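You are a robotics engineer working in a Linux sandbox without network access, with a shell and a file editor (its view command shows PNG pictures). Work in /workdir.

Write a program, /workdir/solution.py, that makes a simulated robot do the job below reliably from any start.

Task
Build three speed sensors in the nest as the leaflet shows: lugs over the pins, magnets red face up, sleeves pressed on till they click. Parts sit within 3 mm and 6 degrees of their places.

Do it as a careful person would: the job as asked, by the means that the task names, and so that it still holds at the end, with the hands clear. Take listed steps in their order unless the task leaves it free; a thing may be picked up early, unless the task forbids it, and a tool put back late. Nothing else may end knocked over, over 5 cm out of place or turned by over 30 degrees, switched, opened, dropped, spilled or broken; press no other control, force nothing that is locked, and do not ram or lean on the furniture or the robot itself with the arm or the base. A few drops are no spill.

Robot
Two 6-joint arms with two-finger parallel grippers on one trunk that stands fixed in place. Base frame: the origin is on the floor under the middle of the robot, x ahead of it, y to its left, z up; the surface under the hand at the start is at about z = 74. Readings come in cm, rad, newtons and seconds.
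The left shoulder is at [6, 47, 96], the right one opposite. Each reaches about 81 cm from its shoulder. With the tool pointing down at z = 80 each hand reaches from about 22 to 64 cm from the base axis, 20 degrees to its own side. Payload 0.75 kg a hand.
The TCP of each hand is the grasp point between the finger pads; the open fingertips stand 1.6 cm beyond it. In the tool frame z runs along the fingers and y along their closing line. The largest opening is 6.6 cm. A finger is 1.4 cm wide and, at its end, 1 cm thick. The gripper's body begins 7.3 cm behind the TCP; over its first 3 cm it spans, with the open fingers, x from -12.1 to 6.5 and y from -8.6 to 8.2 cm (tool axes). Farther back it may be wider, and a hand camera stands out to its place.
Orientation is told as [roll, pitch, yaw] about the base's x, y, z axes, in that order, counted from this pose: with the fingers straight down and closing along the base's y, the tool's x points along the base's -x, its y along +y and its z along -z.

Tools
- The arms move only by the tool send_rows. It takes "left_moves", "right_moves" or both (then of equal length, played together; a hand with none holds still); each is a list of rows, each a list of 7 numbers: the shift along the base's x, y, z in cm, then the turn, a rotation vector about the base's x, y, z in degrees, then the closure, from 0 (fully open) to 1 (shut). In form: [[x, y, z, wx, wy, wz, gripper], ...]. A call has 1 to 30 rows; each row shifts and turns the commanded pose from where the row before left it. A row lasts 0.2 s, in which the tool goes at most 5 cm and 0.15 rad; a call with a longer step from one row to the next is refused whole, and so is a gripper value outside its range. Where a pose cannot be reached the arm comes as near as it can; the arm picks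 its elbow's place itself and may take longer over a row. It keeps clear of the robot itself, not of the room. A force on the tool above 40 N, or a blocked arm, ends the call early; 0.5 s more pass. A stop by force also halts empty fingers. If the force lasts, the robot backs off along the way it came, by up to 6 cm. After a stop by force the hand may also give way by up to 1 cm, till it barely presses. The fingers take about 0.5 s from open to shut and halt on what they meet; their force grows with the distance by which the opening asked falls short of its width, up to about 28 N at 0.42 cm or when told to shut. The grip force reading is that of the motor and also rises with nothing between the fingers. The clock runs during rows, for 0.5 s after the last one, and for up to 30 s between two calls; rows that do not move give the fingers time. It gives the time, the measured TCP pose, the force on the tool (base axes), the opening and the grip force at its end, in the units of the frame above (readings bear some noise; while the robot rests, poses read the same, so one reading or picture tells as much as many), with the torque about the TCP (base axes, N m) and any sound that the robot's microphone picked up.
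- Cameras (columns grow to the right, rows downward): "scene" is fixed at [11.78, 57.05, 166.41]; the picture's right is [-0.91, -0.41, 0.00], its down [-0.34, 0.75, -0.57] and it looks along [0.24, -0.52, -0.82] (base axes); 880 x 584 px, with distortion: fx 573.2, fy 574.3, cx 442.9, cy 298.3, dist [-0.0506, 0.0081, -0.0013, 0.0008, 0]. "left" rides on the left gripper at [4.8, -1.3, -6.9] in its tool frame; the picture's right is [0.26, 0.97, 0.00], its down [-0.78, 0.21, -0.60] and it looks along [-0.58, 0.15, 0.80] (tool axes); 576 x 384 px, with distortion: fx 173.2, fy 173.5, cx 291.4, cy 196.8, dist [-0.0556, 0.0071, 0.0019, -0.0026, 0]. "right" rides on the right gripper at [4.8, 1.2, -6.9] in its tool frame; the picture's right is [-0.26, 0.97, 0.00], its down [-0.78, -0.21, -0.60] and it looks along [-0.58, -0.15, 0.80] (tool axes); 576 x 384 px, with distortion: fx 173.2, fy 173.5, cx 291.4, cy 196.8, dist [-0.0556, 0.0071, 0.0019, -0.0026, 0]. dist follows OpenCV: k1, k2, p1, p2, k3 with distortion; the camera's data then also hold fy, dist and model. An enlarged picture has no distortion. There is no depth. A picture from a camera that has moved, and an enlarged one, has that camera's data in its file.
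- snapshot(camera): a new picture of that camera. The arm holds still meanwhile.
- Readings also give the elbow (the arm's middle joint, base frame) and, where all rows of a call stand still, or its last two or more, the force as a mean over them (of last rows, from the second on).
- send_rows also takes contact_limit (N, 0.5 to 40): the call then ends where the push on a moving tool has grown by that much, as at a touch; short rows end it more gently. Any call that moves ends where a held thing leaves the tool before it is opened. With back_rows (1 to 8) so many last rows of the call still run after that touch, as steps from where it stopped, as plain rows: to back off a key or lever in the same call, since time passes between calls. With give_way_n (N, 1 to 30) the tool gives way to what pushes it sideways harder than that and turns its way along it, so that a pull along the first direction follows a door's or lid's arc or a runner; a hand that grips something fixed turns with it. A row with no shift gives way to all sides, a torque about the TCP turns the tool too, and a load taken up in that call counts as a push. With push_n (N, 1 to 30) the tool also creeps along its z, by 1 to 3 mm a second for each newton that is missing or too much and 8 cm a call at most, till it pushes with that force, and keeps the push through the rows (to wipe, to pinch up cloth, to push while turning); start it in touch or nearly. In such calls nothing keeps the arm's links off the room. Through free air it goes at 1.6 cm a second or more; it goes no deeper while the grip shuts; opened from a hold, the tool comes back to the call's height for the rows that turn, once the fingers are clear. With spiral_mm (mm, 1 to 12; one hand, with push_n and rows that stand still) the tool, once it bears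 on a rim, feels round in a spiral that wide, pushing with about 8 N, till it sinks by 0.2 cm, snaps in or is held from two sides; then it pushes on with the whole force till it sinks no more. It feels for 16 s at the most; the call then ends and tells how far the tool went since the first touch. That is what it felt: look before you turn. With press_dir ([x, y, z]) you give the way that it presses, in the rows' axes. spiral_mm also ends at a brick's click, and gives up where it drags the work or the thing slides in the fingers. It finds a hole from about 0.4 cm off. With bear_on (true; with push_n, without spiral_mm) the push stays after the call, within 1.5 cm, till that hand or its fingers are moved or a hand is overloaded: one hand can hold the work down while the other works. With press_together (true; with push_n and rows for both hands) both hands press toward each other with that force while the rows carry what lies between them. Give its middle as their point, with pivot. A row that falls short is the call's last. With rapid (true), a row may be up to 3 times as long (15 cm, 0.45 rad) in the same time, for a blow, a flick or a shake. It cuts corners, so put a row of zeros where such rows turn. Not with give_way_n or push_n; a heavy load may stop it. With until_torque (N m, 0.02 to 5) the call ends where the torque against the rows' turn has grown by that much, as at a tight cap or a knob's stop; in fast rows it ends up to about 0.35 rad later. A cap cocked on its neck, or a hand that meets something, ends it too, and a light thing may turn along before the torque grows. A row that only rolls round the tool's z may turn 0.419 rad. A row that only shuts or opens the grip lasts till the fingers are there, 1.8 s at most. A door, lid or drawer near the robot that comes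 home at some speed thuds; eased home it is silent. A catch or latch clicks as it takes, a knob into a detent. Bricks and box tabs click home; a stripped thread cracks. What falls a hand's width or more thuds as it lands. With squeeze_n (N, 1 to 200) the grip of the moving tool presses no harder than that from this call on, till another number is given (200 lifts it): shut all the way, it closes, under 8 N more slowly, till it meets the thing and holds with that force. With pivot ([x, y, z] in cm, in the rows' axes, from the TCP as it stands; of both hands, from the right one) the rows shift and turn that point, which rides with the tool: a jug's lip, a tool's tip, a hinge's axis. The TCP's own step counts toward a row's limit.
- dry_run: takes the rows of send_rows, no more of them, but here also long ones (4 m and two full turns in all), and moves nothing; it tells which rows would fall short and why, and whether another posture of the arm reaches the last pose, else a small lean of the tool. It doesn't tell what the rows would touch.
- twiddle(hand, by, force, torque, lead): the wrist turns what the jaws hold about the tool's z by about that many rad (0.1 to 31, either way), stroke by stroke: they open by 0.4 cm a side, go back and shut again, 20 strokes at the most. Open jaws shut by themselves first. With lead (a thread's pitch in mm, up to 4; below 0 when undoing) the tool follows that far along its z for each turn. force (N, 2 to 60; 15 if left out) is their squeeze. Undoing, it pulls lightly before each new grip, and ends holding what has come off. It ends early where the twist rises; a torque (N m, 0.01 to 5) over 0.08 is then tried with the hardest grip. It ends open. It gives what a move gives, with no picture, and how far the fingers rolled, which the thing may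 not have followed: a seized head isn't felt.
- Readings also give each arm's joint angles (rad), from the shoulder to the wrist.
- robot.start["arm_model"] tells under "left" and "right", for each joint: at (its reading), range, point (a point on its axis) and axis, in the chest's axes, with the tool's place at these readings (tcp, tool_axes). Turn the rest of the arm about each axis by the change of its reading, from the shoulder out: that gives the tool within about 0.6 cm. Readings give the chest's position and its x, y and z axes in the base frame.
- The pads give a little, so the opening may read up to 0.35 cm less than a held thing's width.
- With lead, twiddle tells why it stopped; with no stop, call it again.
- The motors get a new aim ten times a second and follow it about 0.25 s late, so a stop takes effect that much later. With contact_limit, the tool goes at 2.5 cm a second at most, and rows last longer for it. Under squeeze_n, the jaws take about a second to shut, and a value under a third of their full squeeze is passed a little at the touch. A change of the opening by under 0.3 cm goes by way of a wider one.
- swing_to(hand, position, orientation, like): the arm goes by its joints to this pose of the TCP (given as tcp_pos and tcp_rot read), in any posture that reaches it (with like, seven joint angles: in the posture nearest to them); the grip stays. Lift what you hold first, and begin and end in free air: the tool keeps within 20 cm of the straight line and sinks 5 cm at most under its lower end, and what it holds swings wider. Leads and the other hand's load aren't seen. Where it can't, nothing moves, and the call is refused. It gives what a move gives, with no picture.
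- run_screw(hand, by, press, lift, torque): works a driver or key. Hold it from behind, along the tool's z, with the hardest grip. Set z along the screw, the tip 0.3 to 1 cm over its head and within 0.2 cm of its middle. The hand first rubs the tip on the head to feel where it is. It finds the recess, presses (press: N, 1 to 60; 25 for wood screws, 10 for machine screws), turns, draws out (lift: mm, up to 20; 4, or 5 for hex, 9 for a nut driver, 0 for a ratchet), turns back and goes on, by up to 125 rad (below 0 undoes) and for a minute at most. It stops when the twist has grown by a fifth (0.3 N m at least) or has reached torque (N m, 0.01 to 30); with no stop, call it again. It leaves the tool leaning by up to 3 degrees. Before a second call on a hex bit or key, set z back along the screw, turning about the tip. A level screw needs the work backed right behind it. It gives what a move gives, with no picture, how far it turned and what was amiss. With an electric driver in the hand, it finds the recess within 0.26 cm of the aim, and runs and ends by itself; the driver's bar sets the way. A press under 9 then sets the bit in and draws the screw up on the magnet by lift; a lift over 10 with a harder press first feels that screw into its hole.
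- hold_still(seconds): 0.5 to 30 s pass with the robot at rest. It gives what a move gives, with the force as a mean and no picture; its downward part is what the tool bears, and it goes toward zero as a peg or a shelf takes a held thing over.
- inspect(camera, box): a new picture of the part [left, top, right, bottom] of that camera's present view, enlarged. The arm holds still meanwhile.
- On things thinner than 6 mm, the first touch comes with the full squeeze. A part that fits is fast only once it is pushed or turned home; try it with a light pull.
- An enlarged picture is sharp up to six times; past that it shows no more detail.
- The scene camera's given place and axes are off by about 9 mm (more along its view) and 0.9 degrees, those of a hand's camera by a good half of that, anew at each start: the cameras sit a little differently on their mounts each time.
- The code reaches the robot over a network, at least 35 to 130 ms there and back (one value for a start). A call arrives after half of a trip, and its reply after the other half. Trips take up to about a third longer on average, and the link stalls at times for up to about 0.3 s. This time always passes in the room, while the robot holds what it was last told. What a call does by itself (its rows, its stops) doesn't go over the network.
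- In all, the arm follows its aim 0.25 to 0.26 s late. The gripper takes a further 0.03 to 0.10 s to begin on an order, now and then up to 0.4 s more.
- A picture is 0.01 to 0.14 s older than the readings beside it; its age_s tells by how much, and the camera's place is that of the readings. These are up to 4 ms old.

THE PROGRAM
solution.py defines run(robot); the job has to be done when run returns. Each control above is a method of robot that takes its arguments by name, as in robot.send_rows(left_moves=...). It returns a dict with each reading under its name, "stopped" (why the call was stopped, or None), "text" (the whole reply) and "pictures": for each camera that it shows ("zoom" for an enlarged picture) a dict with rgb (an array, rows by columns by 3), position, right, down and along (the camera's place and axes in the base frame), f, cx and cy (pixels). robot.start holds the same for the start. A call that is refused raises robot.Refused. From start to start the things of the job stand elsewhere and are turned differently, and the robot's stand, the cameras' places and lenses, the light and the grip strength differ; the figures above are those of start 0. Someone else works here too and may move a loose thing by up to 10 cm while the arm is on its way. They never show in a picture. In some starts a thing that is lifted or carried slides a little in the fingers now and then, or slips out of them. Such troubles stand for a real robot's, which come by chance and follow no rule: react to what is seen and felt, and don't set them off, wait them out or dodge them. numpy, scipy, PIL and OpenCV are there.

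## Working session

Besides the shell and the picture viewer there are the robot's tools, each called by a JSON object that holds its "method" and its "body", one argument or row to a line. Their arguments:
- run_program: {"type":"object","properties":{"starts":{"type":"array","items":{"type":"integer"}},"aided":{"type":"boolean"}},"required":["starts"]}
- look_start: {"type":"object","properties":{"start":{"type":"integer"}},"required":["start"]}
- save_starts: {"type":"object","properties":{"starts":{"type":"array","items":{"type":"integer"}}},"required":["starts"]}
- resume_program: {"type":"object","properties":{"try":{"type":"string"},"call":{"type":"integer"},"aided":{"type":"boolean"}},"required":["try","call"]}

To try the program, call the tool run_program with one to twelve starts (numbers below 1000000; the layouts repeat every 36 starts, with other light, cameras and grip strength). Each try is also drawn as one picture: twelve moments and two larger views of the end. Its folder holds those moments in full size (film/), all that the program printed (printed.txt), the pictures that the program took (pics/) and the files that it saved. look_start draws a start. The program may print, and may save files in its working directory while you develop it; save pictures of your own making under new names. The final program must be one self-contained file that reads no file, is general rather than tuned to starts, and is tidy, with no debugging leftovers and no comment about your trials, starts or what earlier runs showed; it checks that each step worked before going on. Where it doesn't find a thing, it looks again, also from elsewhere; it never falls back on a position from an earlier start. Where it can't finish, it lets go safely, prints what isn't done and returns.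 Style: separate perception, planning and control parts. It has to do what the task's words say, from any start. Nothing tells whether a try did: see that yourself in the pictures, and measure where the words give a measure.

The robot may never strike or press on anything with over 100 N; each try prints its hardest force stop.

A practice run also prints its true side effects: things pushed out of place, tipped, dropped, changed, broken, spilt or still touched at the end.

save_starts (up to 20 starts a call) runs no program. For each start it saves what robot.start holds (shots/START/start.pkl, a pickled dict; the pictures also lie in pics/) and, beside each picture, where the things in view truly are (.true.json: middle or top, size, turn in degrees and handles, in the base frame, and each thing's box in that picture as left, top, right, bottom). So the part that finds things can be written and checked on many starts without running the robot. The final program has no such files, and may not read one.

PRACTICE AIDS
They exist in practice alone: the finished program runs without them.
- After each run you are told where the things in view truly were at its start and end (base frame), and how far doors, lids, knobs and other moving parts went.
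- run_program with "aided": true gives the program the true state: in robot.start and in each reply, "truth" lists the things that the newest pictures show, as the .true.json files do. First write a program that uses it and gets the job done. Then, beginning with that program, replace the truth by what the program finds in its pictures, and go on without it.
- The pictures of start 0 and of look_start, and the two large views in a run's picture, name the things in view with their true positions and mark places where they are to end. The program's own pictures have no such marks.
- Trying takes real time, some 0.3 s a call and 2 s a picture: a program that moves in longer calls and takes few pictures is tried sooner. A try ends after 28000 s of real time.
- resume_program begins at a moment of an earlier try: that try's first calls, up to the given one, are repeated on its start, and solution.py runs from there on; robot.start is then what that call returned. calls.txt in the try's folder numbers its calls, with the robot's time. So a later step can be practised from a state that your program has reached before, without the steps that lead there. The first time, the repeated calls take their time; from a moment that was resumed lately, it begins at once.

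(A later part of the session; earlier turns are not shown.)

```bash
cd /workdir; cat src/h_control.py; sed -n 1,200p src/i_job.py
```

```text
# ======================================================================================
# CONTROL: one arm with its gripper and its camera
# ======================================================================================

class Setback(Exception):
    """A step went wrong in a way that calls for a new look and a new try."""


class Blocked(Setback):
    """The arm has been stopped."""


class Lost(Setback):
    """The part has left the fingers."""


class Arm:
    """An arm, steered by its joints. Each joint sags below its aim and follows it only beyond a
    dead band, so the aim is kept that far in the lead. The robot takes only changes of the aim;
    where the aim itself lies is learnt from where the arm comes to rest."""
    FRICTION = np.array([[3, 6, 4.5, 3, 4, 4], [0, 8.8, 4.5, 1, 1, 0]]) / 1000     # unloaded, and per load
    SAG = np.array([0, 15, 6, 8.5, 6, 5]) / 1000
    STIFFNESS = np.array([43, 265, 227, 10, 37, 10.4]) * 100      # N cm per rad
    SQUEEZE, STEP = 25, 0.45

    def __init__(self, robot, side):
        self.robot, self.side, self.shoulder = robot, side, SHOULDERS[side]
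        self.calibration = Calibration(self.shoulder)
        self.opening, self.snapped = FULL_OPENING, False
        self.grip = self.load = None        # the width of what is held, and points on it in the tool's frame
        self.note(robot.start)
        self.aim, self.lead = self.slack_aim(self.q), np.zeros(6)
        self.lens = {key: value for key, value in robot.start["pictures"][side].items() if key != "rgb"}
        self.frame = np.array(robot.start["pictures"][side]["rgb"].shape[1::-1])
        u, _, v = np.linalg.svd(np.array([self.lens[axis] for axis in ("right", "down", "along")]).T)
        self.mount = inv(forward(self.shoulder, self.q)) @ pose(u @ v, self.lens["position"])
        self.gains = np.ones(3, np.float32)

    def note(self, reply):
        axes = Rotation.from_euler("xyz", reply[self.side + "_tcp_rot"]).as_matrix() @ DOWN
        self.q = inverse(self.shoulder, pose(axes, reply[self.side + "_tcp_pos"]))
        self.width, self.push, self.reply = reply[self.side + "_width"], reply[self.side + "_wrist_force"][2], reply

    @property
    def tool(self):
        return self.calibration.tool(self.q)

    # ---- camera

    def enlarge(self, point, half):
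        """An enlarged picture that shows `half` cm above and below a point in the tool's frame."""
        local = apply(inv(self.mount), point)
        slopes = local[:2] / max(local[2], 1)
        centre = slopes * (1 + self.lens["dist"][0] * min(slopes @ slopes, 3)) * self.lens["f"]
        size = np.clip(half / norm(local) * self.lens["f"] / self.frame[1], 1 / 12, 0.49) * self.frame
        centre = np.clip(centre + [self.lens["cx"], self.lens["cy"]], size, self.frame - size)
        box = [float(edge) for edge in (*(centre - size), *(centre + size))]
        picture = self.robot.inspect(camera=self.side, box=box)["pictures"]["zoom"]
        return dict(picture, rgb=picture["rgb"] * self.gains)

    def view(self, point, half, of_load=False):
        picture = self.enlarge(apply(inv(self.tool), point), half)
        hulls = hand_hulls(self.width, None if of_load else self.load, self.mount, 0.05)
        return View(picture, self.tool @ self.mount, hulls, point)

    # ---- motion

    def play(self, aims):
        """Sends joint aims as rows. Raises a Setback if they are cut short."""
        for first in range(0, len(aims), 30):
            batch = np.vstack([self.aim, aims[first:first + 30]])
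            poses = forward(self.shoulder, batch)
            rows = [[*step[:3], *step[3:] / DEG, 1 - self.opening / FULL_OPENING]
                    for step in difference(poses[1:], poses[:-1])]
            self.note(self.robot.send_rows(**{self.side + "_moves": np.array(rows).tolist()}, squeeze_n=self.SQUEEZE))
            stopped, text = self.reply["stopped"], self.reply["text"]
            self.aim = self.q if stopped else self.slack_aim(self.q) if "out of reach" in text else batch[-1]
            self.snapped |= "snap" in text or "click" in text
            if self.grip is not None and (self.width < 0.25 or "left the tool" in text):
                self.grip = self.load = None
                raise Lost("the part has slipped out of the fingers")
            if stopped or "out of reach" in text:
                raise Blocked(f"the {self.side} arm was stopped: {stopped or 'out of reach'}")

    def slack_aim(self, q):
        """The aim at which the motors just hold the arm at q."""
        return q - self.SAG * joint_loads(self.shoulder, q)

    def follow(self, path, pace):
        """Moves through free air along a dense path of joint readings, at most `pace` cm a row."""
        poses = forward(self.shoulder, path)
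        steps = difference(poses[1:], poses[:-1])
        lengths = np.maximum(np.linalg.norm(steps[:, :3], axis=1), 36 * np.linalg.norm(steps[:, 3:], axis=1))
        along = np.r_[0, np.cumsum(lengths + 1e-9)]
        speeds = np.ones(int(along[-1] / pace) + 3)
        speeds[[0, -1]], speeds[-2] = 0.35, 0.7
        start, aims, lead = self.q, [], self.aim - self.slack_aim(self.q)
        for mark in np.cumsum(speeds) / speeds.sum() * along[-1]:
            q = np.array([np.interp(mark, along, column) for column in path.T])
            band = self.FRICTION[0] + self.FRICTION[1] * np.abs(joint_loads(self.shoulder, q))
            lead = np.clip(lead + 8 * (q - start), -band, band)
            aims, start = aims + [self.slack_aim(q) + lead], q
        self.play(self.eased(aims + aims[-1:]))
        self.aim = self.aim + 0.5 * np.clip(self.q - path[-1], -0.04, 0.04)
        self.lead = self.aim - self.q

    def eased(self, aims):
        """Aims, with more of them put in wherever a row would be too long."""
        rows = [self.aim]
        for aim in aims:
            step = difference(*forward(self.shoulder, np.array([aim, rows[-1]])))
            rows += list(np.linspace(rows[-1], aim, int(max(norm(step[:3]) / 4.2, norm(step[3:]) / 0.125)) + 2)[1:])
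        return np.array(rows[1:])

    def travel(self, path):
        """Follows a planned route of true joint angles."""
        readings = path - self.calibration.errors(path - self.calibration.offsets)
        goal = self.calibration.joints(forward(self.shoulder, path[-1]))
        share = np.linspace(0, 1, len(path))[:, None]
        readings += (1 - share) * (self.q - readings[0]) + share * (goal - readings[-1])
        self.follow(readings, 3.0 if self.grip is None else 2.2)

    def glide(self, *goals):
        """Moves the tool in straight lines from pose to pose."""
        poses = np.array([nudged(start, share * difference(goal, start))
                          for start, goal in zip((self.tool, *goals), goals) for share in np.linspace(0, 1, 12)[1:]])
        self.follow(np.vstack([self.q, self.calibration.joints(poses)]), 1.2)

    def rise(self):
        """Goes straight up till the hand and its load are clear of all parts."""
        hover = hover_over(self, self.tool)
        if hover[2, 3] > self.tool[2, 3] + 1:
            self.glide(hover)

    def offset(self, goal, point):
        """The place of a point that rides with the tool, counted from where it is in a tool pose."""
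        return apply(self.tool, point) - apply(goal, point)

    def descent(self, q, point, nod):
        """Joint rates that take a point down by 1 cm, and those that shift it with the elbow at rest.
        The arm only runs true while all its pitch joints turn; for that the tool may have to `nod`."""
        slopes = self.calibration.slopes(q, point)
        others, down = np.linalg.pinv(slopes * [1, 1, 0, 1, 1, 1]), np.r_[-UP, 0, 0, 0]
        bend = np.linalg.lstsq(slopes, down, 1e-3)[0][2]
        if nod:
            bend = max(bend, 0.008 / np.sin(max(q[2] + ARM_BEND - np.pi / 2, 0.3) / 2))
        return others @ (down - bend * slopes[:, 2]) + bend * np.eye(6)[2], others[:, :3]

    def sink(self, drop, miss, point):
        """One step down that also takes out some of a sideways miss, if one is given. No joint turns
        back through its dead band but the waist, which gets a kick and is then left slack."""
        waist, outward = self.q[0], direction(self.q[0])
        rates, shifts = self.descent(self.q, point, miss.any())
        way = drop * rates - shifts @ (miss * [1, 1, 0] - 0.45 * (miss @ outward) * outward)
        need = way[0] * (abs(way[0]) > 0.0006)
        aims = self.aim + np.outer([0.7, 1], way * (way * rates > 0))
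        aims[:, 0] = waist + np.array([np.sign(need) * self.FRICTION[0, 0] + 1.6 * need, need])
        self.play(self.eased(aims))
        self.aim[0] += 0.4 * (self.q[0] - waist - need)

    def lower(self, goal, point=FINGERTIP, clear=0.0, patience=1.5):
        """Sinks to a tool pose, or till it pushes or lags by `patience`; tells how far short of it the hand is.
        It steers `point` while that is more than `clear` above its goal, and then leaves it to be guided."""
        lag, offset = 0.0, self.offset(goal, point)
        for _ in range(30):
            if offset[2] < 0.1 or lag >= patience * ramp(self.push, 18, 10):
                break
            drop = offset[2] / np.ceil(offset[2] / min(self.STEP, 1.2 * patience))
            self.sink(drop, np.clip(offset, -0.3, 0.3) * (offset[2] > clear), point)
            height, offset = offset[2], self.offset(goal, point)
            lag = max(lag + drop - (height - offset[2]), 0)
            if lag < 0.08:
                self.lead = self.aim - self.q
        return offset[2]

    def line_up(self, goal, tolerance, point=FINGERTIP):
        """Comes down to a tool pose from straight above, anew if it ends beside it; tells how far off it is."""
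        q, run_up = self.calibration.joints(goal), 4 * self.STEP
        nod = self.calibration.slopes(q, point)[3:] @ self.descent(q, point, True)[0]
        far, near = (turned(goal, -height * nod, apply(goal, point)) for height in (2 * run_up, run_up))
        for attempt in range(4):
            top = max(self.offset(goal, point)[2], 2 * run_up)
            self.glide(*(shifted(T, height * UP) for T, height in ((far, top), (far, 2 * run_up), (near, run_up))))
            short = self.lower(goal, point)
            miss = norm(self.offset(goal, point)[:2]) if short < 0.3 else short
            if miss < tolerance or attempt and short >= 0.3:
                break
        return miss

    def bear(self, force):
        """Lets the fingertips push straight down with a force (N)."""
        aim = self.q + self.lead - force * self.calibration.slopes(self.q, FINGERTIP)[2] / self.STIFFNESS
        self.play(self.eased(np.linspace(self.aim, aim, int(np.abs(aim - self.aim).max() / 0.015) + 2)[1:]))

    def wiggle(self, twist):
        """Works the hand to and fro about the vertical through its fingertips."""
        turn = twist * np.linalg.pinv(self.calibration.slopes(self.q, FINGERTIP), 1e-3)[:, 5]
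        self.play(self.eased(self.aim + np.outer((1, 0, -1, 0) * 2, turn)))

    def pull_free(self):
        """Draws a held part up a little, and twists it loose from whatever it is wedged on."""
        self.glide(shifted(self.tool, 0.4 * UP))
        self.wiggle(7 * DEG)

    def ease_in(self, goal, mouth, point, is_square=lambda: True):
        """Lowers a held part, whose guide begins `mouth` above its goal. Where it catches it is
        wiggled under a light push, unless it has missed the guide or no longer sits square."""
        for _ in range(4):
            short = self.lower(shifted(goal, -0.15 * UP), point, mouth, 0.33) - 0.15
            if short < 0.1 or norm(self.offset(goal, point)[:2]) > (0.12 if short > mouth - 0.3 else 0.45):
                return
            self.bear(3.2)
            self.wiggle(4 * DEG)
            if not is_square() or self.offset(goal, point)[2] > short - 0.15:
                return

    def push_till_snap(self, limit):
        """Pushes down harder and harder, till there is a snap or the force (N) is at its limit."""
        for force in np.arange(4, limit + 1, 4):
            if not self.snapped:
                self.bear(force)

    # ---- gripper

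    def open(self, opening):
        self.grip = self.load = None
        if abs(opening - self.opening) > 0.05:
            self.opening = min(opening, FULL_OPENING)
            self.play(np.array([self.aim] * 2))

    def close(self):
        self.opening = 0.0
        self.play(np.array([self.aim] * 3))


# ======================================================================================
# THE JOB
# ======================================================================================

class GiveUp(Exception):
    """The job cannot go on."""


class Bench:
    """What is known of the things on the table."""

    def __init__(self):
        self.nest, self.leaflet, self.boards, self.loose = None, None, [], []
        self.built, self.table = [[] for _ in POCKETS], None
        self.failed_grasps, self.used_spots = [], []
        self.doubts = []        # places that were thought to be free, but seem not to be

    def station(self, index):
        return self.nest.T @ pose(None, POCKETS[index] * EY)

    def stack(self, index, kinds):
        return [Thing(kind.solid, self.station(index) @ pose(None, kind.seat * UP), kind) for kind in kinds]

    def plates(self):
        return [thing for thing in (self.nest, *self.boards) if thing]

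    def solids(self, *without):
        """All but the plates, leaving out some loose parts or the stacks of some stations."""
        stacks = [self.stack(index, kinds) for index, kinds in enumerate(self.built) if index not in without]
        things = itertools.chain([self.leaflet], self.loose, *stacks)
        return [thing for thing in things if thing not in (None, *without)]

    def terrain(self, *without):
        return Terrain(self.plates() + self.solids(*without))

    def outlook(self, *without):
        """The terrain as it would be with the sensors built."""
        sensors = [thing for index in range(len(POCKETS)) for thing in self.stack(index, (HEAD, SLEEVE))]
        return Terrain(self.plates() + self.solids(*without) + sensors)

    def waiting(self, kind):
        """The stations that lack a kind of part."""
        return [index for index, kinds in enumerate(self.built) if kind not in kinds]

    def next_kind(self):
        return next((kind for kind in KINDS if self.waiting(kind)), None)

    def parts(self, kind):
        return [thing for thing in self.loose if thing.kind is kind]

    def lacking(self):
        return [kind for kind in KINDS if len(self.parts(kind)) < len(self.waiting(kind))]

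    def add(self, part):
        self.loose = [thing for thing in self.loose if norm(thing.middle - part.middle) > 1.2] + [part]

    def spots(self, terrain):
        """Free places on the table between the arms, each with a cost for lack of room and for earlier use."""
        x, y = grid(np.arange(22, 58, 1.0), np.arange(-36, 36.5, 1.0))
        places = np.c_[x, y, np.full(len(x), TABLE)]
        free = cv2.distanceTransform((terrain.layers[0] < TABLE + 0.1).astype(np.uint8), cv2.DIST_L2, 5)
        inland = cv2.distanceTransform(self.table, cv2.DIST_L2, 5)[Mosaic.cells(places)] * Mosaic.CELL
        room = np.min([free[terrain.cells(places)] * terrain.CELL, inland,
                       *(np.linalg.norm(places - doubt, axis=1) - 3 for doubt in self.doubts)], 0)
        merit, spots = np.minimum(room, 5) - 0.03 * np.abs(y) - 0.02 * x - 99 * (room < 2.6), []
        while len(spots) < 12 and merit.max() > -9:
            best = merit.argmax()
            uses = sum(norm((used - places[best])[:2]) < 3 for used in self.used_spots)
            spots.append((places[best], 0.5 * max(4.5 - room[best], 0) + 0.7 * uses))
            merit[np.linalg.norm(places - places[best], axis=1) < 6] = -99
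        return spots

    def recheck(self, view, without):
        """Brings the neighbours of what a view is aimed at into line with that view."""
        for thing in self.plates() + self.loose:
            if thing is not without and thing.solid.distance(apply(inv(thing.T), view.target)) < 5:
                fit = track([view], thing, 0.25 if thing is self.nest else 0.6, (0.4, 0.4, 0.02, 0.002, 0.002, 0.02))
                if fit.merit > 0.4 and fit.count > 25:
                    thing.T = fit.T


class Scout:
    """Moves the hands about in free air, and finds things with their cameras."""

    def __init__(self, robot):
        self.arms = [Arm(robot, side) for side in SHOULDERS]
        self.bench, self.active = Bench(), None

    def park(self, arm):
        home = pose(tool_axes(0.0), [31, arm.shoulder[1], 102])
        arm.travel(route(arm, self.bench.terrain(), home))
        self.active = None

    def bring(self, arm, tool, terrain=None):
        """Takes a hand to a pose above the parts, the other hand being out of the way."""
        if self.active not in (None, arm):
            self.park(self.active)
        self.active = arm
        arm.travel(route(arm, terrain or self.bench.terrain(), tool))

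    def look(self, point, distance, slant, half, others=(), terrain=None):
        """A view of a point, by whichever hand is better placed; None if neither can see it."""
        terrain, options = terrain or self.bench.terrain(), []
        for arm in self.arms:
            tool, cost = best_viewpoint(arm, terrain, point, distance, slant, others)
            options.append((cost + 0.03 * norm(point - arm.shoulder) + 0.5 * (arm is not self.active), arm, tool))
        _, arm, tool = min(options, key=lambda option: option[0])
        if tool is None:
            return None
        self.bring(arm, tool, terrain)
        arm.open(FULL_OPENING)
        return arm.view(point, half)

    def check_cameras(self):
        for arm in self.arms:
            self.park(arm)
        for arm in self.arms:
            for attempt in range(6):
                if attempt:
                    arm.glide(shifted(arm.tool, [2, -0.04 * arm.shoulder[1], -2]))
                arm.open(FULL_OPENING - 0.8 * (attempt % 3))
                picture = arm.enlarge(FINGERTIP - 0.5 * UP, 4.1)
                mount = fit_mount(picture, arm.width, arm.mount)
                if mount is not None:
                    arm.mount, arm.gains = mount, white_balance(picture["rgb"])
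                    break
            else:
                raise GiveUp(f"the {arm.side} camera does not make out its own fingers")
            arm.open(FULL_OPENING)

    def find_nest(self):
        views = []
        for x, y in [(44, 0), (44, -10), (44, 10), (52, 0), (36, 0), (44, -20), (44, 20)] * 2:
            point = np.array([x, y, NEST_TOP])
            views.append(self.look(point, 32, 0.3, 15, views[-3:]))
            T = views[-1] and fit_nest(views[-1], pose(None, point), 11)
            if T is not None:
                self.bench.nest = Thing(NEST, levelled(T, NEST_TOP))
                return
        raise GiveUp("the nest is nowhere to be seen")

    def calibrate(self):
        """Learns both arms' errors from many views of the nest."""
        sightings, nest = {side: [] for side in SHOULDERS}, self.bench.nest
        for arm in sorted(self.arms, key=lambda arm: arm is not self.active):
            seen, tried = sightings[arm.side], [arm.q]
            while len(seen) < 12 and len(tried) <= 30:
                terrain, point = self.bench.terrain(), apply(nest.T, [-0.8, 0, 0])
                self.bring(arm, novel_viewpoint(arm, terrain, point, tried), terrain)
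                view = arm.view(point, 11)
                tried.append(arm.q)
                T = fit_nest(view, nest.T, 6 if len(seen) < 6 else 2.5)
                if T is not None:
                    seen.append((arm.q, arm.mount @ inv(view.T) @ T))
                    if len(seen) in (1, 3, 6, 12) or len(tried) > 20:
                        nest.T, calibrations = fit_calibrations(sightings)
                        for each in self.arms:
                            each.calibration = calibrations.get(each.side, each.calibration)
            if len(seen) < 6:
                raise GiveUp(f"the {arm.side} camera does not make out the nest")

    def overview(self, points, slant):
        terrain = self.bench.terrain()
        views = (self.look(np.array([x, y, TABLE]), 30, slant, 13, terrain=terrain) for x, y in points)
        return [view for view in views if view]

    def survey(self, shift=0.0, slant=0.0):
        """Looks over the whole table for the fixtures and the parts."""
        bench, side = self.bench, self.active.shoulder[1] / 47 if self.active else 1
        rows = [(x, side * y + shift) for k, y in enumerate((46, 28, 10, -8, -26, -44))
                for x in (31, 47, 63)[::(-1) ** k]]
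        views, spent = self.overview(rows, slant), []
        for y in (0, 18, -18, 9, -9, None):
            T = fit_leaflet([view for view in views if view.target[0] > 55 and abs(view.target[1]) < 36])
            if T is not None:
                bench.leaflet = Thing(LEAFLET, T)
            if bench.leaflet or y is None:
                break
            views += self.overview([(66, y)], 0.7)
        for _ in range(8):
            mosaic = Mosaic(views)
            bench.table = mosaic.table(bench.nest)
            share, place = mosaic.peak(mosaic.mean(mosaic.unseen() * (self.region() > 0), 2), spent, 8)
            if share < 0.5:
                break
            spent.append(place)
            views += self.overview([place[:2]], slant)
        found = mosaic.boards([thing for thing in (bench.nest, bench.leaflet) if thing], bench.table)
        bench.boards = found + [old for old in bench.boards if all(old.solid is not new.solid for new in found)]
        self.examine(mosaic, 40)

    def region(self):
        """For each cell of the table, how easily a hand reaches it, from 0 to 1."""
        places = Mosaic.places()
        reach = np.min([np.linalg.norm((places - shoulder)[..., :2], axis=-1) for shoulder in SHOULDERS.values()], 0)
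        region = cv2.erode(self.bench.table, disc(2)) * (reach < 72) * ramp(reach, 78, 60)
        if self.bench.leaflet:
            local = apply(inv(self.bench.leaflet.T), places)
```

```bash
cd /workdir; sed -n 200,620p src/i_job.py; cat dev/st.py dev/hooks.py
```

```text
            local = apply(inv(self.bench.leaflet.T), places)
            region *= (local[..., 0] < 0) | (np.abs(local[..., 1]) > 22)
        return region.astype(np.float32)

    def examine(self, mosaic, tries):
        """Takes a close look at what a mosaic hints at, clear and near hints first, till no part is lacking."""
        bench, region, spent = self.bench, self.region(), []
        while bench.lacking() and len(spent) < tries:
            hints = region * np.max([mosaic.hints(bench.plates(), bench.solids(), region > 0),
                                     *(mosaic.hints_at(kind, bench.solids()) for kind in bench.lacking())], 0)
            away = np.linalg.norm(Mosaic.places() - (self.active or self.arms[0]).tool[:3, 3], axis=-1)
            summits = (hints > 0.2) & (hints == cv2.dilate(hints, disc(4)))
            worth, place = mosaic.peak(summits * np.minimum(hints, 0.9) / (1 + away / 300), spent, 2.2)
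            if worth == 0:
                break
            spent.append(place)
            self.identify(place)

    def identify(self, place):
        bench, views, terrain = self.bench, [], self.bench.terrain()
        floors = Terrain(bench.plates()).floors(place)
        point, kinds = np.r_[place[:2], floors[0] + 1], [kind for kind in KINDS if bench.waiting(kind)]
        for count in (2, 3):
            while len(views) < count:
                views.append(self.look(point, 19, 0.45, 4.6, views, terrain))
                if views[-1] is None:
                    return
            fit, kind = identify(views, point, floors, kinds)
            if fit.merit > 0.6 or fit.merit < 0.25:
                break
            point = apply(fit.T, kind.solid.middle)
        if kind and credible(kind, fit):
            part = Thing(kind.solid, righted(kind, fit.T), kind)
            if -1.8 < terrain.gap(part) < 0.8:
                bench.add(part)

    def search_near(self, place):
        """Looks for lacking parts round the place where one was last seen."""
        if self.bench.lacking():
            x, y = place[:2]
            self.examine(Mosaic(self.overview([(x - 4, y - 6), (x + 4, y + 6)], 0.2)), 6)

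    def search(self, kind):
        """Looks over the whole table from other viewpoints, as long as a kind of part is lacking."""
        for shift, slant in ((-6, 0.35), (3, 0.0), (-3, 0.6)):
            if kind in self.bench.lacking():
                self.survey(shift, slant)

    def gauge(self, index):
        """The pose of the top part of a station, and how far that is above its seat; None if it is not there."""
        bench, views = self.bench, []
        station, stack = bench.station(index), bench.built[index]
        for slant in (0.65, 0.5, 0.8):
            views.append(self.look(apply(station, [-0.5, 0, 2.4]), 17, slant, 4.2, views))
            if views[-1] is None:
                break
            head = fit_station(views[-1], station, stack)
            fit = fit_top(views[-1], head.T, stack) if stack[1:] else head
            if head.merit > 0.3 and fit.merit > 0.42:
                return fit.T, fit.T[2, 3] - (head.T if stack[1:] else station)[2, 3] - stack[-1].seat
        return None


class Job:
    """Builds the sensors, one kind of part after the other."""
    SEATED = 0.2        # how far above its seat a part may seem to be

    def __init__(self, robot):
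        self.scout, self.setbacks = Scout(robot), (Setback, robot.Refused)
        self.arms, self.bench = self.scout.arms, self.scout.bench
        self.unchecked, self.snapped, self.last_seen, self.carried = set(), set(), None, None

    def prepare(self):
        for step in (self.scout.check_cameras, self.scout.find_nest, self.scout.calibrate, self.scout.survey):
            if not any(self.attempt(step) for _ in range(3)):
                raise GiveUp("the arms cannot move freely")

    def build(self):
        steps = 0
        while self.unchecked or self.bench.next_kind():
            steps += 1
            if steps > 90:
                raise GiveUp("there have been too many setbacks")
            self.attempt(self.advance)

    def check(self):
        """Looks at all sensors once more, and mends what is amiss."""
        self.unchecked.update(range(len(POCKETS)))
        self.build()

    def finish(self):
        if self.scout.active and not any(self.attempt(self.scout.park, self.scout.active) for _ in range(5)):
            print("The hand could not be taken clear of the work.")
        for index, stack in enumerate(self.bench.built):
            lacking = [kind.name for kind in KINDS if kind not in stack]
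            if lacking:
                print(f"Sensor {index + 1} lacks its {', '.join(lacking)}.")
            else:
                print(f"Sensor {index + 1} is {'not checked' if index in self.unchecked else 'built'}.")

    def attempt(self, step, *arguments):
        """Takes a step, beginning with empty hands in free air; tells whether it went without a setback."""
        try:
            self.clear_hand()
            step(*arguments)
        except self.setbacks as setback:
            print("Setback:", setback)
            return False
        return True

    def clear_hand(self):
        arm = self.scout.active
        if arm and arm.grip is not None:
            part, index, held = self.carried
            arm.rise()
            stop = self.detour(part, index).postponed().best_stop(arm, held, arm.grip + GRIP_ROOM)
            self.put_down(arm, part.kind, held, stop[0] if stop else part.T)
        elif arm:
            if not arm.opening:
                arm.open(arm.width + GRIP_ROOM)
            arm.rise()

    def advance(self):
        """Looks at a station that has been worked on or at a place in doubt, or else takes the next part on."""
        if self.unchecked:
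            index = min(self.unchecked)
            self.review(index)
            return self.unchecked.remove(index)
        if self.bench.doubts:
            return self.scout.identify(self.bench.doubts.pop())
        kind, place, self.last_seen = self.bench.next_kind(), self.last_seen, None
        if place is not None:
            self.scout.search_near(place)
        self.scout.search(kind)
        if not self.bench.parts(kind):
            raise GiveUp(f"a {kind.name} is nowhere to be seen")
        early = self.hemmed_in() if kind is HEAD else None
        self.move(*(self.clearance(early) if early else self.choose(kind)))

    def review(self, index):
        """Presses home a station's top part if it stands proud, and strikes off what is not in its place."""
        stack, presses = self.bench.built[index], 0
        while stack:
            T, lift = self.scout.gauge(index) or (None, np.inf)
            if lift < self.SEATED and (stack[-1] is not SLEEVE or index in self.snapped or presses):
                return
            if presses < 2 and lift < stack[-1].mouth - stack[-1].seat - 0.4:
                presses += 1
                self.press(index, lift, T[:3, 2])
                continue
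            kind, self.last_seen = stack.pop(), self.bench.station(index)[:3, 3]
            print(f"Sensor {index + 1}: the {kind.name} is not in its place.")
            if T is not None:
                return self.bench.add(Thing(kind.solid, T, kind))

    def choose(self, kind):
        """The next part, its station and its journey."""
        bench = self.bench
        parts, stations = bench.parts(kind), bench.waiting(kind)
        journeys = {index: self.journey(kind, index, bench.terrain(index)) for index in stations}
        costs = {}
        for part in parts:
            terrain = bench.terrain(part)
            for index in stations:
                costs[part, index] = min(journeys[index].best_grasp(terrain, terrain.settled(part)).cost, 12)
        count = min(len(parts), len(stations))
        pairings = [list(zip(some, places)) for some in itertools.combinations(parts, count)
                    for places in itertools.permutations(stations, count)]
        part, index = min(min(pairings, key=lambda pairs: sum(map(costs.get, pairs))), key=costs.get)
        if costs[part, index] < 5:
            return part, index, journeys[index]
        journey = self.detour(part, index)
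        obstacle = self.obstacle(part, journey)
        return self.clearance(obstacle) if obstacle else (part, index, journey)

    def journey(self, kind, index, terrain, stopovers=()):
        stops = [*seats(kind, self.bench.station(index), terrain), *stopovers]
        return Journey(self.arms, kind, stops, self.bench.failed_grasps)

    def detour(self, part, index):
        """A part's journey with the choice of rests on the table."""
        bench, outlook = self.bench, self.bench.outlook(part)
        journey = self.journey(part.kind, index, bench.terrain(part, index), rests(part, bench.spots(outlook), outlook))
        return journey if part.kind is bench.next_kind() else journey.postponed()

    def clearance(self, part):
        """The part, a station and a journey for getting that part out of its present place."""
        index = min(self.bench.waiting(part.kind), key=lambda k: norm(self.bench.station(k)[:3, 3] - part.middle))
        return part, index, self.detour(part, index)

    def hemmed_in(self):
        """A part that is much easier to grip now than it will be when its turn comes, if there is one."""
        bench = self.bench
        for part in bench.loose:
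            if part.kind is not HEAD and norm(part.middle - bench.nest.T[:3, 3]) < 24:
                gone = [other for other in bench.loose if KINDS.index(other.kind) < KINDS.index(part.kind)]
                later = grip_cost(self.arms, bench.outlook(part, *gone), part)
                if later > 6 and grip_cost(self.arms, bench.terrain(part), part) < later - 2:
                    return part
        return None

    def obstacle(self, part, journey):
        """A loose part that can be gripped and keeps the fingers from the given one, if there is one."""
        bench = self.bench

        def cost(*without):
            terrain = bench.terrain(part, *without)
            return journey.best_grasp(terrain, terrain.settled(part)).cost

        if np.isinf(cost()):
            for other in sorted(bench.loose, key=lambda other: norm(other.middle - part.middle))[1:5]:
                if bench.waiting(other.kind) and np.isfinite(cost(other)) \
                        and np.isfinite(grip_cost(self.arms, bench.terrain(other), other)):
                    return other
        return None

    def move(self, part, index, journey):
        """Takes a part one step on: into its seat, or to a rest from which that can be reached."""
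        try:
            arm, held = self.pick(part, index, journey)
            for aside in (0, 0, 1, 2, 3):
                opening = arm.grip + GRIP_ROOM
                stop = journey.best_stop(arm, held, opening) or self.detour(part, index).best_stop(arm, held, opening)
                T, is_seat = stop or (part.T, False)
                if not is_seat:
                    return self.put_down(arm, part.kind, held, T)
                on_station = inv(self.bench.station(index)) @ T
                on_station[:2, 3] = 0.08 * bool(aside) * direction(aside * 120 * DEG)[:2]
                if self.insert(arm, part.kind, held, on_station, index):
                    return
                held = self.carried[2]
            self.unchecked.add(index)
            raise Setback(f"the {part.kind.name} does not go in")
        except Lost:
            self.last_seen = self.scout.active.tool[:3, 3]
            near = norm((self.last_seen - self.bench.station(index)[:3, 3])[:2]) < 3.5
            if near and part.kind is self.bench.next_kind() and index in self.bench.waiting(part.kind):
                self.enter(part.kind, index)
            raise

    def enter(self, kind, index):
        """Notes that a part may now be in its seat."""
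        self.bench.built[index].append(kind)
        self.unchecked.add(index)

    def confirm(self, part, views):
        fit = track(views, part, 1.0, (0.5, 0.5, 0.15, 0.03, 0.03, 0.2))
        if fit.merit < 0.33 or refine(views[-1:], part.solid, fit.T, (6, 3, 2), (0.1, 0.01)).merit < 0.2:
            self.bench.loose.remove(part)
            raise Setback(f"a {part.kind.name} is not where it was seen")
        part.T = righted(part.kind, fit.T)

    def pick(self, part, index, journey):
        """Grips and lifts a part; gives the arm and the part's pose in the tool's frame."""
        bench, self.last_seen = self.bench, part.middle
        terrain = bench.terrain(part)
        grasp = journey.best_grasp(terrain, terrain.settled(part))
        if grasp.cost > 40:
            bench.loose.remove(part)
            self.drag(part, terrain)
            raise Setback(f"there was no grip on a {part.kind.name}")
        arm = grasp.arm
        self.scout.bring(arm, peek(arm, terrain, part.T @ grasp.tool, part))
        views = [arm.view(part.middle, 4.5)]
        self.confirm(part, views)
        bench.recheck(views[0], part)
        terrain = bench.terrain(part)
        grasp = journey.best_grasp(terrain, terrain.settled(part), grasp)
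        if not np.isfinite(grasp.cost):
            raise Setback("there is no room for the fingers")
        arm.open(grasp.diameter + GRIP_ROOM)
        bench.failed_grasps.append(part.T @ grasp.tool)     # till it has proved good
        self.scout.bring(arm, hover_over(arm, part.T @ grasp.tool))
        arm.glide(shifted(part.T @ grasp.tool, 3.4 * UP))
        self.confirm(part, views + [arm.view(part.middle, part.solid.radius + 0.8)])
        T = terrain.settled(part)
        bench.loose.remove(part)
        if arm.line_up(T @ grasp.tool, 0.15) > 0.35:
            raise Setback(f"the fingers do not get to the {part.kind.name}")
        arm.close()
        if not -0.5 < arm.width - grasp.diameter < 0.45:
            arm.open(max(arm.width + 0.6, grasp.diameter + GRIP_ROOM))
            raise Setback(f"the fingers did not close on the {part.kind.name}")
        bench.failed_grasps.pop()
        self.carry(arm, part, index, inv(arm.tool) @ T)
        if part.kind.round and part.middle[2] > NEST_TOP + 1.3:
            arm.pull_free()
        arm.rise()
        return arm, self.in_hand(arm)

    def carry(self, arm, part, index, held):
        self.carried = part, index, held
        arm.grip, arm.load = arm.width, apply(held, part.solid.creases[::5, :3])

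    def in_hand(self, arm):
        """Where the carried part now sits in the tool's frame, as the hand's camera sees it."""
        part, index, held = self.carried
        margin = 0.4 if abs(arm.width - arm.grip) < 0.4 else 2.5
        view = arm.view(apply(arm.tool @ held, part.solid.middle), part.solid.radius + margin, of_load=True)
        fit = fit_held(view, part.kind, view.T @ inv(arm.mount), held, arm.width)
        if fit:
            self.carry(arm, part, index, arm.mount @ inv(view.T) @ fit.T)
        return self.carried[2]

    def let_go(self, arm):
        arm.bear(0)
        arm.open(arm.width + GRIP_ROOM)
        self.last_seen = None

    def put_down(self, arm, kind, held, T):
        """Sets the carried part down at a rest, unless that looks or feels taken and there are others to try."""
        bench, terrain, rest = self.bench, self.bench.terrain(), Thing(kind.solid, T)
        self.scout.bring(arm, peek(arm, terrain, T @ inv(held), rest), terrain)
        doubt = intruder(arm.view(np.r_[rest.middle[:2], TABLE + 1], 6.5), bench.plates() + bench.solids(), bench.table)
        if doubt is None or len(bench.doubts) > 2:
            held = self.in_hand(arm)
            tool = T @ inv(held)
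            with contextlib.suppress(Blocked):
                arm.line_up(shifted(tool, 0.35 * UP), 0.5)
            if arm.lower(shifted(tool, -0.4 * UP), clear=0.6, patience=0.4) < 1.1 or len(bench.doubts) > 2:
                bench.add(Thing(kind.solid, arm.tool @ held, kind))
                bench.used_spots.append(rest.middle)
                return self.let_go(arm)
        bench.doubts.append(rest.middle if doubt is None else doubt)
        raise Setback(f"the place for setting down the {kind.name} is not free")

    def find_station(self, arm, index, tool):
        """Takes a hand over a station, turned as in `tool`, and finds the pose of the station's
        pocket or, once that is in, of its head."""
        bench = self.bench
        station, stack, terrain = bench.station(index), bench.built[index], bench.terrain()
        self.scout.bring(arm, peek(arm, terrain, tool, Thing(HEAD.solid, station)), terrain)
        view = arm.view(apply(station, [-0.8, 0, 1.2 if stack else 0]), 3.6 if stack else 5.0)
        if stack:
            fit = fit_station(view, station, stack)
        else:
            fit = track([view], bench.nest, 0.8, (0.5, 0.5, 0.15, 0.004, 0.004, 0.02))
        if fit.merit < 0.3 if stack else fit.edges < 0.45:
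            self.unchecked.add(index)
            raise Setback(f"sensor {index + 1} does not look as it should")
        return fit.T if stack else fit.T @ pose(None, POCKETS[index] * EY)

    def insert(self, arm, kind, planned, on_station, index):
        """Lowers the carried part into its seat and lets go; tells whether it went in."""
        seat, mouth = self.bench.station(index) @ on_station, kind.mouth - kind.seat
        station = self.find_station(arm, index, seat @ inv(planned))
        held = self.in_hand(arm)
        if angle(held[:3, 2], planned[:3, 2]) > 4 * DEG:
            return False
        tool = station @ on_station @ inv(held)
        front = apply(held, kind.solid.middle[2] * UP) - kind.solid.half[2] * tool[2, :3]
        if arm.line_up(shifted(tool, (mouth + 0.25) * UP), 0.12, front) > 0.25:
            return False
        arm.snapped = False
        arm.ease_in(tool, mouth, front, lambda: angle(self.in_hand(arm)[:3, 2], held[:3, 2]) < 5 * DEG)
        now = self.in_hand(arm) if arm.offset(tool, front)[2] > self.SEATED else held
        *aside, lift = apply(arm.tool @ now - tool @ held, kind.solid.middle)
        cocked = lift > 0.3 and angle(now[:3, 2], held[:3, 2]) > 8 * DEG
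        astray = cocked or norm(aside) > 0.4 or lift > mouth - 0.5
        if astray and not arm.snapped and abs(arm.width - arm.grip) < 0.4:
            if kind.round and lift < mouth - 0.2:
                arm.pull_free()
            arm.rise()
            return False
        self.enter(kind, index)
        if kind is SLEEVE:
            self.snap(arm, index, 8)
        self.let_go(arm)
        return True

    def snap(self, arm, index, force):
        arm.push_till_snap(force)
        if arm.snapped:
            self.snapped.add(index)

    def reach_for(self, terrain, points, opening, axis=UP):
        """Takes fingertips over the first of some points; gives the arm and the tool pose that touches it."""
        plan = best_press(self.arms, terrain, points, opening, axis)
        if plan is None:
            raise Setback("there is no room for the fingers")
        arm, tool = plan
        self.scout.bring(arm, hover_over(arm, tool))
        arm.open(opening)
        return plan

    def drag(self, part, terrain):
        """Draws a part out of a corner, with the fingertips resting on its top."""
        top, way = way_out(terrain, part)
        arm, tool = self.reach_for(terrain, (top, top + way), 0.3)
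        if arm.line_up(shifted(tool, 0.4 * UP), 0.2) < 0.35:
            arm.lower(shifted(tool, -0.4 * UP), clear=0.8, patience=0.3)
            arm.glide(shifted(tool, -0.4 * UP), shifted(tool, way - 0.4 * UP))
        arm.rise()

    def press(self, index, lift, axis):
        """Pushes the top part of a station home with the fingertips."""
        bench = self.bench
        kind, station = bench.built[index][-1], bench.station(index)
        height, opening = kind.face
        arm, tool = self.reach_for(bench.terrain(index), [apply(station, (kind.seat + height) * UP)], opening, axis)
        tool = self.find_station(arm, index, tool) @ inv(station) @ tool
        arm.line_up(shifted(tool, (lift + 0.5) * UP), 0.15)
        arm.snapped = False
        arm.ease_in(tool, lift + 0.2, FINGERTIP)
        if kind is SLEEVE:
            self.snap(arm, index, 24)
        arm.rise()


def run(robot):
    job = Job(robot)
    try:
        job.prepare()
        job.build()
        job.check()
    except Exception as reason:     # whatever it is, the hands are still emptied and taken clear
        print("Not finished:", reason)
    job.finish()
exec(open('/workdir/dev/core.py').read())
class FakeArm:
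    def __init__(s,d): s.load=None;s.__dict__.update(d);c=Calibration(s.shoulder);c.__dict__.update(d['calibration']);s.calibration=c
    tool=property(lambda s:s.calibration.tool(s.q))
def state(run,n):
    S=pickle.load(open(f'/workdir/runs/{run}/state{n}.pkl','rb'));job=Job.__new__(Job);job.arms=[FakeArm(d) for d in S['arms']];b=job.bench=Bench()
    b.nest=Thing(NEST,S['nest']);b.leaflet=None if S['leaflet'] is None else Thing(LEAFLET,S['leaflet']);b.boards=[Thing(BOARDS[i],T) for i,T in S['boards']]
    b.loose=[Thing(KINDS[i].solid,T,KINDS[i]) for i,T in S['loose']];b.built=[[KINDS[i] for i in k] for k in S['built']];b.table=S['table'];return job


# ---------------- development hooks ----------------
import pickle,sys,time,traceback,os
np.set_printoptions(precision=2,suppress=True,linewidth=200)
class Dev:
    calls=0;clock=0;pics=0;views=[];fits=[];steps=[];log=None;truth=None;job=None
def say(*a):
    print(f'[{Dev.calls} {Dev.clock:.0f}s]',*a,file=Dev.log,flush=True)
class Spy:
    def __init__(s,robot): s.r=robot;s.start=robot.start;s.Refused=robot.Refused
    def __getattr__(s,name):
        def call(**kw):
            r=getattr(s.r,name)(**kw);Dev.calls+=1;Dev.clock=r.get('clock',Dev.clock);Dev.pics+=len(r['pictures'])
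            if r.get('truth'): Dev.truth=r['truth']
            if name!='inspect':
                Dev.steps.append((Dev.calls,kw,{k:v for k,v in r.items() if k not in('pictures','text','truth')}))
                extra=[l for l in r['text'].split('\n') if any(w in l.lower() for w in('sound','click','thud','hear','short'))]
                if r['stopped'] or extra: say('   !!',r['stopped'],extra)
            return r
        return call
def short(T,solid=None):
    p=T[:3,3] if solid is None else apply(T,solid.middle)
    return f'{p} tilt {angle(T[:3,2],UP)/DEG:.1f} yaw {heading(T[:3,0])/DEG:.0f}'
def hook(owner,name,after=None,before=None):
    f=owner[name] if isinstance(owner,dict) else getattr(owner,name)
    def g(*a,**k):
        if before: before(*a,**k)
        r=f(*a,**k)
        if after: after(r,*a,**k)
        return r
    if isinstance(owner,dict): owner[name]=g
    else: setattr(owner,name,g)
def _view(v,arm,point,half,**k):
    v.n=Dev.pics;Dev.views.append(dict(n=v.n,call=Dev.calls,side=arm.side,T=v.T,f=v.f,c=v.centre,fingers=v.fingers,target=point,gains=arm.gains,mount=arm.mount,width=arm.width,by=sys._getframe(2).f_code.co_name))
def _name(solid): return next((k.name for k in KINDS if k.solid.creases is solid.creases),'nest' if solid is NEST else 'other')
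def _fit(tag,views,solid,fit,T0=None):
    Dev.fits.append(dict(tag=tag,views=[v.n for v in views],solid=_name(solid),bodies=solid.bodies,T=fit.T,T0=T0,edges=fit.edges,colour=fit.colour,count=fit.count,call=Dev.calls))
    d='' if T0 is None else f'moved {apply(fit.T,solid.middle)-apply(T0,solid.middle)} {difference(fit.T,T0)[3:]/DEG}'
    say(f'  #{len(Dev.fits)-1} {tag} {_name(solid)} e{fit.edges:.2f} c{fit.colour:.2f} n{fit.count}',short(fit.T,solid) if T0 is None else d)
G=globals()
hook(Arm,'view',_view)
hook(G,'identify',lambda r,views,place,*a:_fit('identify',views,r[1].solid,r[0]) if r[1] else say('  identify nothing',place))
hook(G,'track',lambda r,views,thing,*a:_fit(sys._getframe(2).f_code.co_name,views,thing.solid,r,thing.T))
hook(G,'fit_held',lambda r,view,kind,tool,held,o:_fit('held',[view],kind.solid,r or Fit(tool@held),tool@held))
hook(G,'fit_mount',lambda r,p,o,m:say('mount',None if r is None else difference(r,m)*[1,1,1,57,57,57]))
hook(G,'fit_nest',lambda r,v,g,rad:r is None and say('nest missed',v.n))
hook(G,'fit_leaflet',lambda r,v:say('leaflet',None if r is None else short(r)))
hook(Mosaic,'boards',lambda r,*a:say('boards',[short(b.T) for b in r]))
hook(Scout,'calibrate',lambda r,s:say('nest',short(s.bench.nest.T),[(a.calibration.offsets*1e3).round() for a in s.arms]))
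hook(Journey,'best_stop',lambda r,j,arm,held,o:say('  stop',r and (short(r[0]),bool(r[1]))))
def _rt(a,v): o=direction(a.q[0]);return (10*np.array([v@o,v@np.cross(UP,o)])).round(1)
def _lower(r,a,g,point=FINGERTIP,clear=0,patience=1):
    say(f'  {"lowered" if clear else "lined"}: left {r:.2f} rt {_rt(a,a.offset(g,point))} turn {(difference(a.tool,g)[3:]/DEG).round(1)} Fz {a.reply[a.side+"_wrist_force"][2]}',*Dev.trace);Dev.trace=[]
hook(Arm,'lower',_lower)
Dev.trace=[]
hook(Arm,'sink',None,lambda a,d,m,p:Dev.trace.append(_rt(a,m) if m.any() else f'z{apply(a.tool,p)[2]:.2f}'))
hook(Arm,'close',lambda r,a:say('  closed',a.width,a.reply[a.side+'_finger_force']))
hook(Arm,'bear',lambda r,a,F,*x,**k:F>0 and say('  bear',round(F),apply(a.tool,FINGERTIP),a.reply[a.side+'_wrist_force']))
hook(G,'fit_top',lambda r,v,head,stack:_fit('top',[v],stack[-1].solid,r,head@pose(None,stack[-1].seat*UP)))
hook(Scout,'gauge',lambda r,s,i:say('  gauge',i,r and round(r[1],2)))
def _grasp(r,j,terrain,T,near=None):
    if sys._getframe(2).f_code.co_name=='pick':
        W=T@r.tool;say(f'  grasp {r.arm.side} cost {r.cost:.1f} d {r.diameter} lean {np.arcsin(-W[2,0])/DEG:.0f} az {heading(W[:3,1])/DEG-90:.0f} q {inverse(r.arm.shoulder,W)}')
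hook(Journey,'best_grasp',_grasp)
hook(Job,'move',None,lambda j,part,index,jo:say('MOVE',part.kind.name,short(part.T,part.solid),'to',index,'stops',len(jo.stops)))
hook(G,'intruder',lambda r,v,*a:say('  intruder',r,'pic',v.n,'worth',round(float(Dev.peak),2)))
hook(Mosaic,'peak',lambda r,*a:setattr(Dev,'peak',r[0]))
hook(G,'way_out',lambda r,*a:say('DRAG',*r))
def _state(job):
    kind=job.bench.next_kind()
    if job.unchecked or not kind: return
    robots=[a.robot for a in job.arms]
    for a in job.arms: a.robot=None
    pickle.dump(dict(arms=[{k:(v.__dict__ if k=='calibration' else v) for k,v in a.__dict__.items()} for a in job.arms],active=job.scout.active and job.scout.active.side,
        nest=job.bench.nest.T,leaflet=job.bench.leaflet and job.bench.leaflet.T,boards=[(BOARDS.index(b.solid),b.T) for b in job.bench.boards],loose=[(KINDS.index(t.kind),t.T) for t in job.bench.loose],
        built=[[KINDS.index(k) for k in b] for b in job.bench.built],table=job.bench.table,last=job.last_seen,snapped=job.snapped),open(f'state{Dev.calls}.pkl','wb'))
    for a,r in zip(job.arms,robots): a.robot=r
    say('STATE',kind.name)
hook(Job,'advance',None,_state)
def _setback(*a,**k):
    Dev.bad+=1
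    if Dev.bad>Dev.limit: raise GiveUp('dev limit')
Dev.bad=0;Dev.limit=8
hook(Job,'attempt',lambda r,j,step,*a:r or step.__name__=='park' or _setback())
def restore(job,path):
    S=pickle.load(open(path,'rb'));b=job.bench
    for a,d in zip(job.arms,S['arms']):
        a.calibration.__dict__.update(d['calibration']);a.__dict__.update({k:v for k,v in d.items() if k not in('robot','calibration')})
        if a.side==S['active']: job.scout.active=a
    b.nest=Thing(NEST,S['nest']);b.leaflet=None if S['leaflet'] is None else Thing(LEAFLET,S['leaflet']);b.boards=[Thing(BOARDS[i],T) for i,T in S['boards']]
    b.loose=[Thing(KINDS[i].solid,T,KINDS[i]) for i,T in S['loose']];b.built=[[KINDS[i] for i in k] for k in S['built']];b.table=S['table'];job.last_seen=S['last'];job.snapped=S.get('snapped',set())
_print=print
def _tb(r,*a):
    pass
def print(*a,**k):
    _print(*a,**k)
    if 'file' not in k: say('>>',*a)
    if a and a[0]=='Not finished:': say(traceback.format_exc())
_run=run
def run(robot):
    Dev.log=open('log.txt','w');t0=time.process_time()
    if RESUME:
        Dev.calls=RESUME[1];Job.prepare=lambda j:restore(j,f'/workdir/runs/{RESUME[0]}/state{RESUME[1]}.pkl')
        if 'left' not in robot.start['pictures']:
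            st=pickle.load(open('/workdir/shots/0/start.pkl','rb'));robot.start.update({k:v for k,v in st.items() if k not in robot.start or k=='pictures'})
    try: _run(Spy(robot))
    except Exception: say(traceback.format_exc());_print(traceback.format_exc()[-600:])
    say('END cpu',round(time.process_time()-t0));pickle.dump((Dev.views,Dev.fits,Dev.steps),open('log.pkl','wb'))
```

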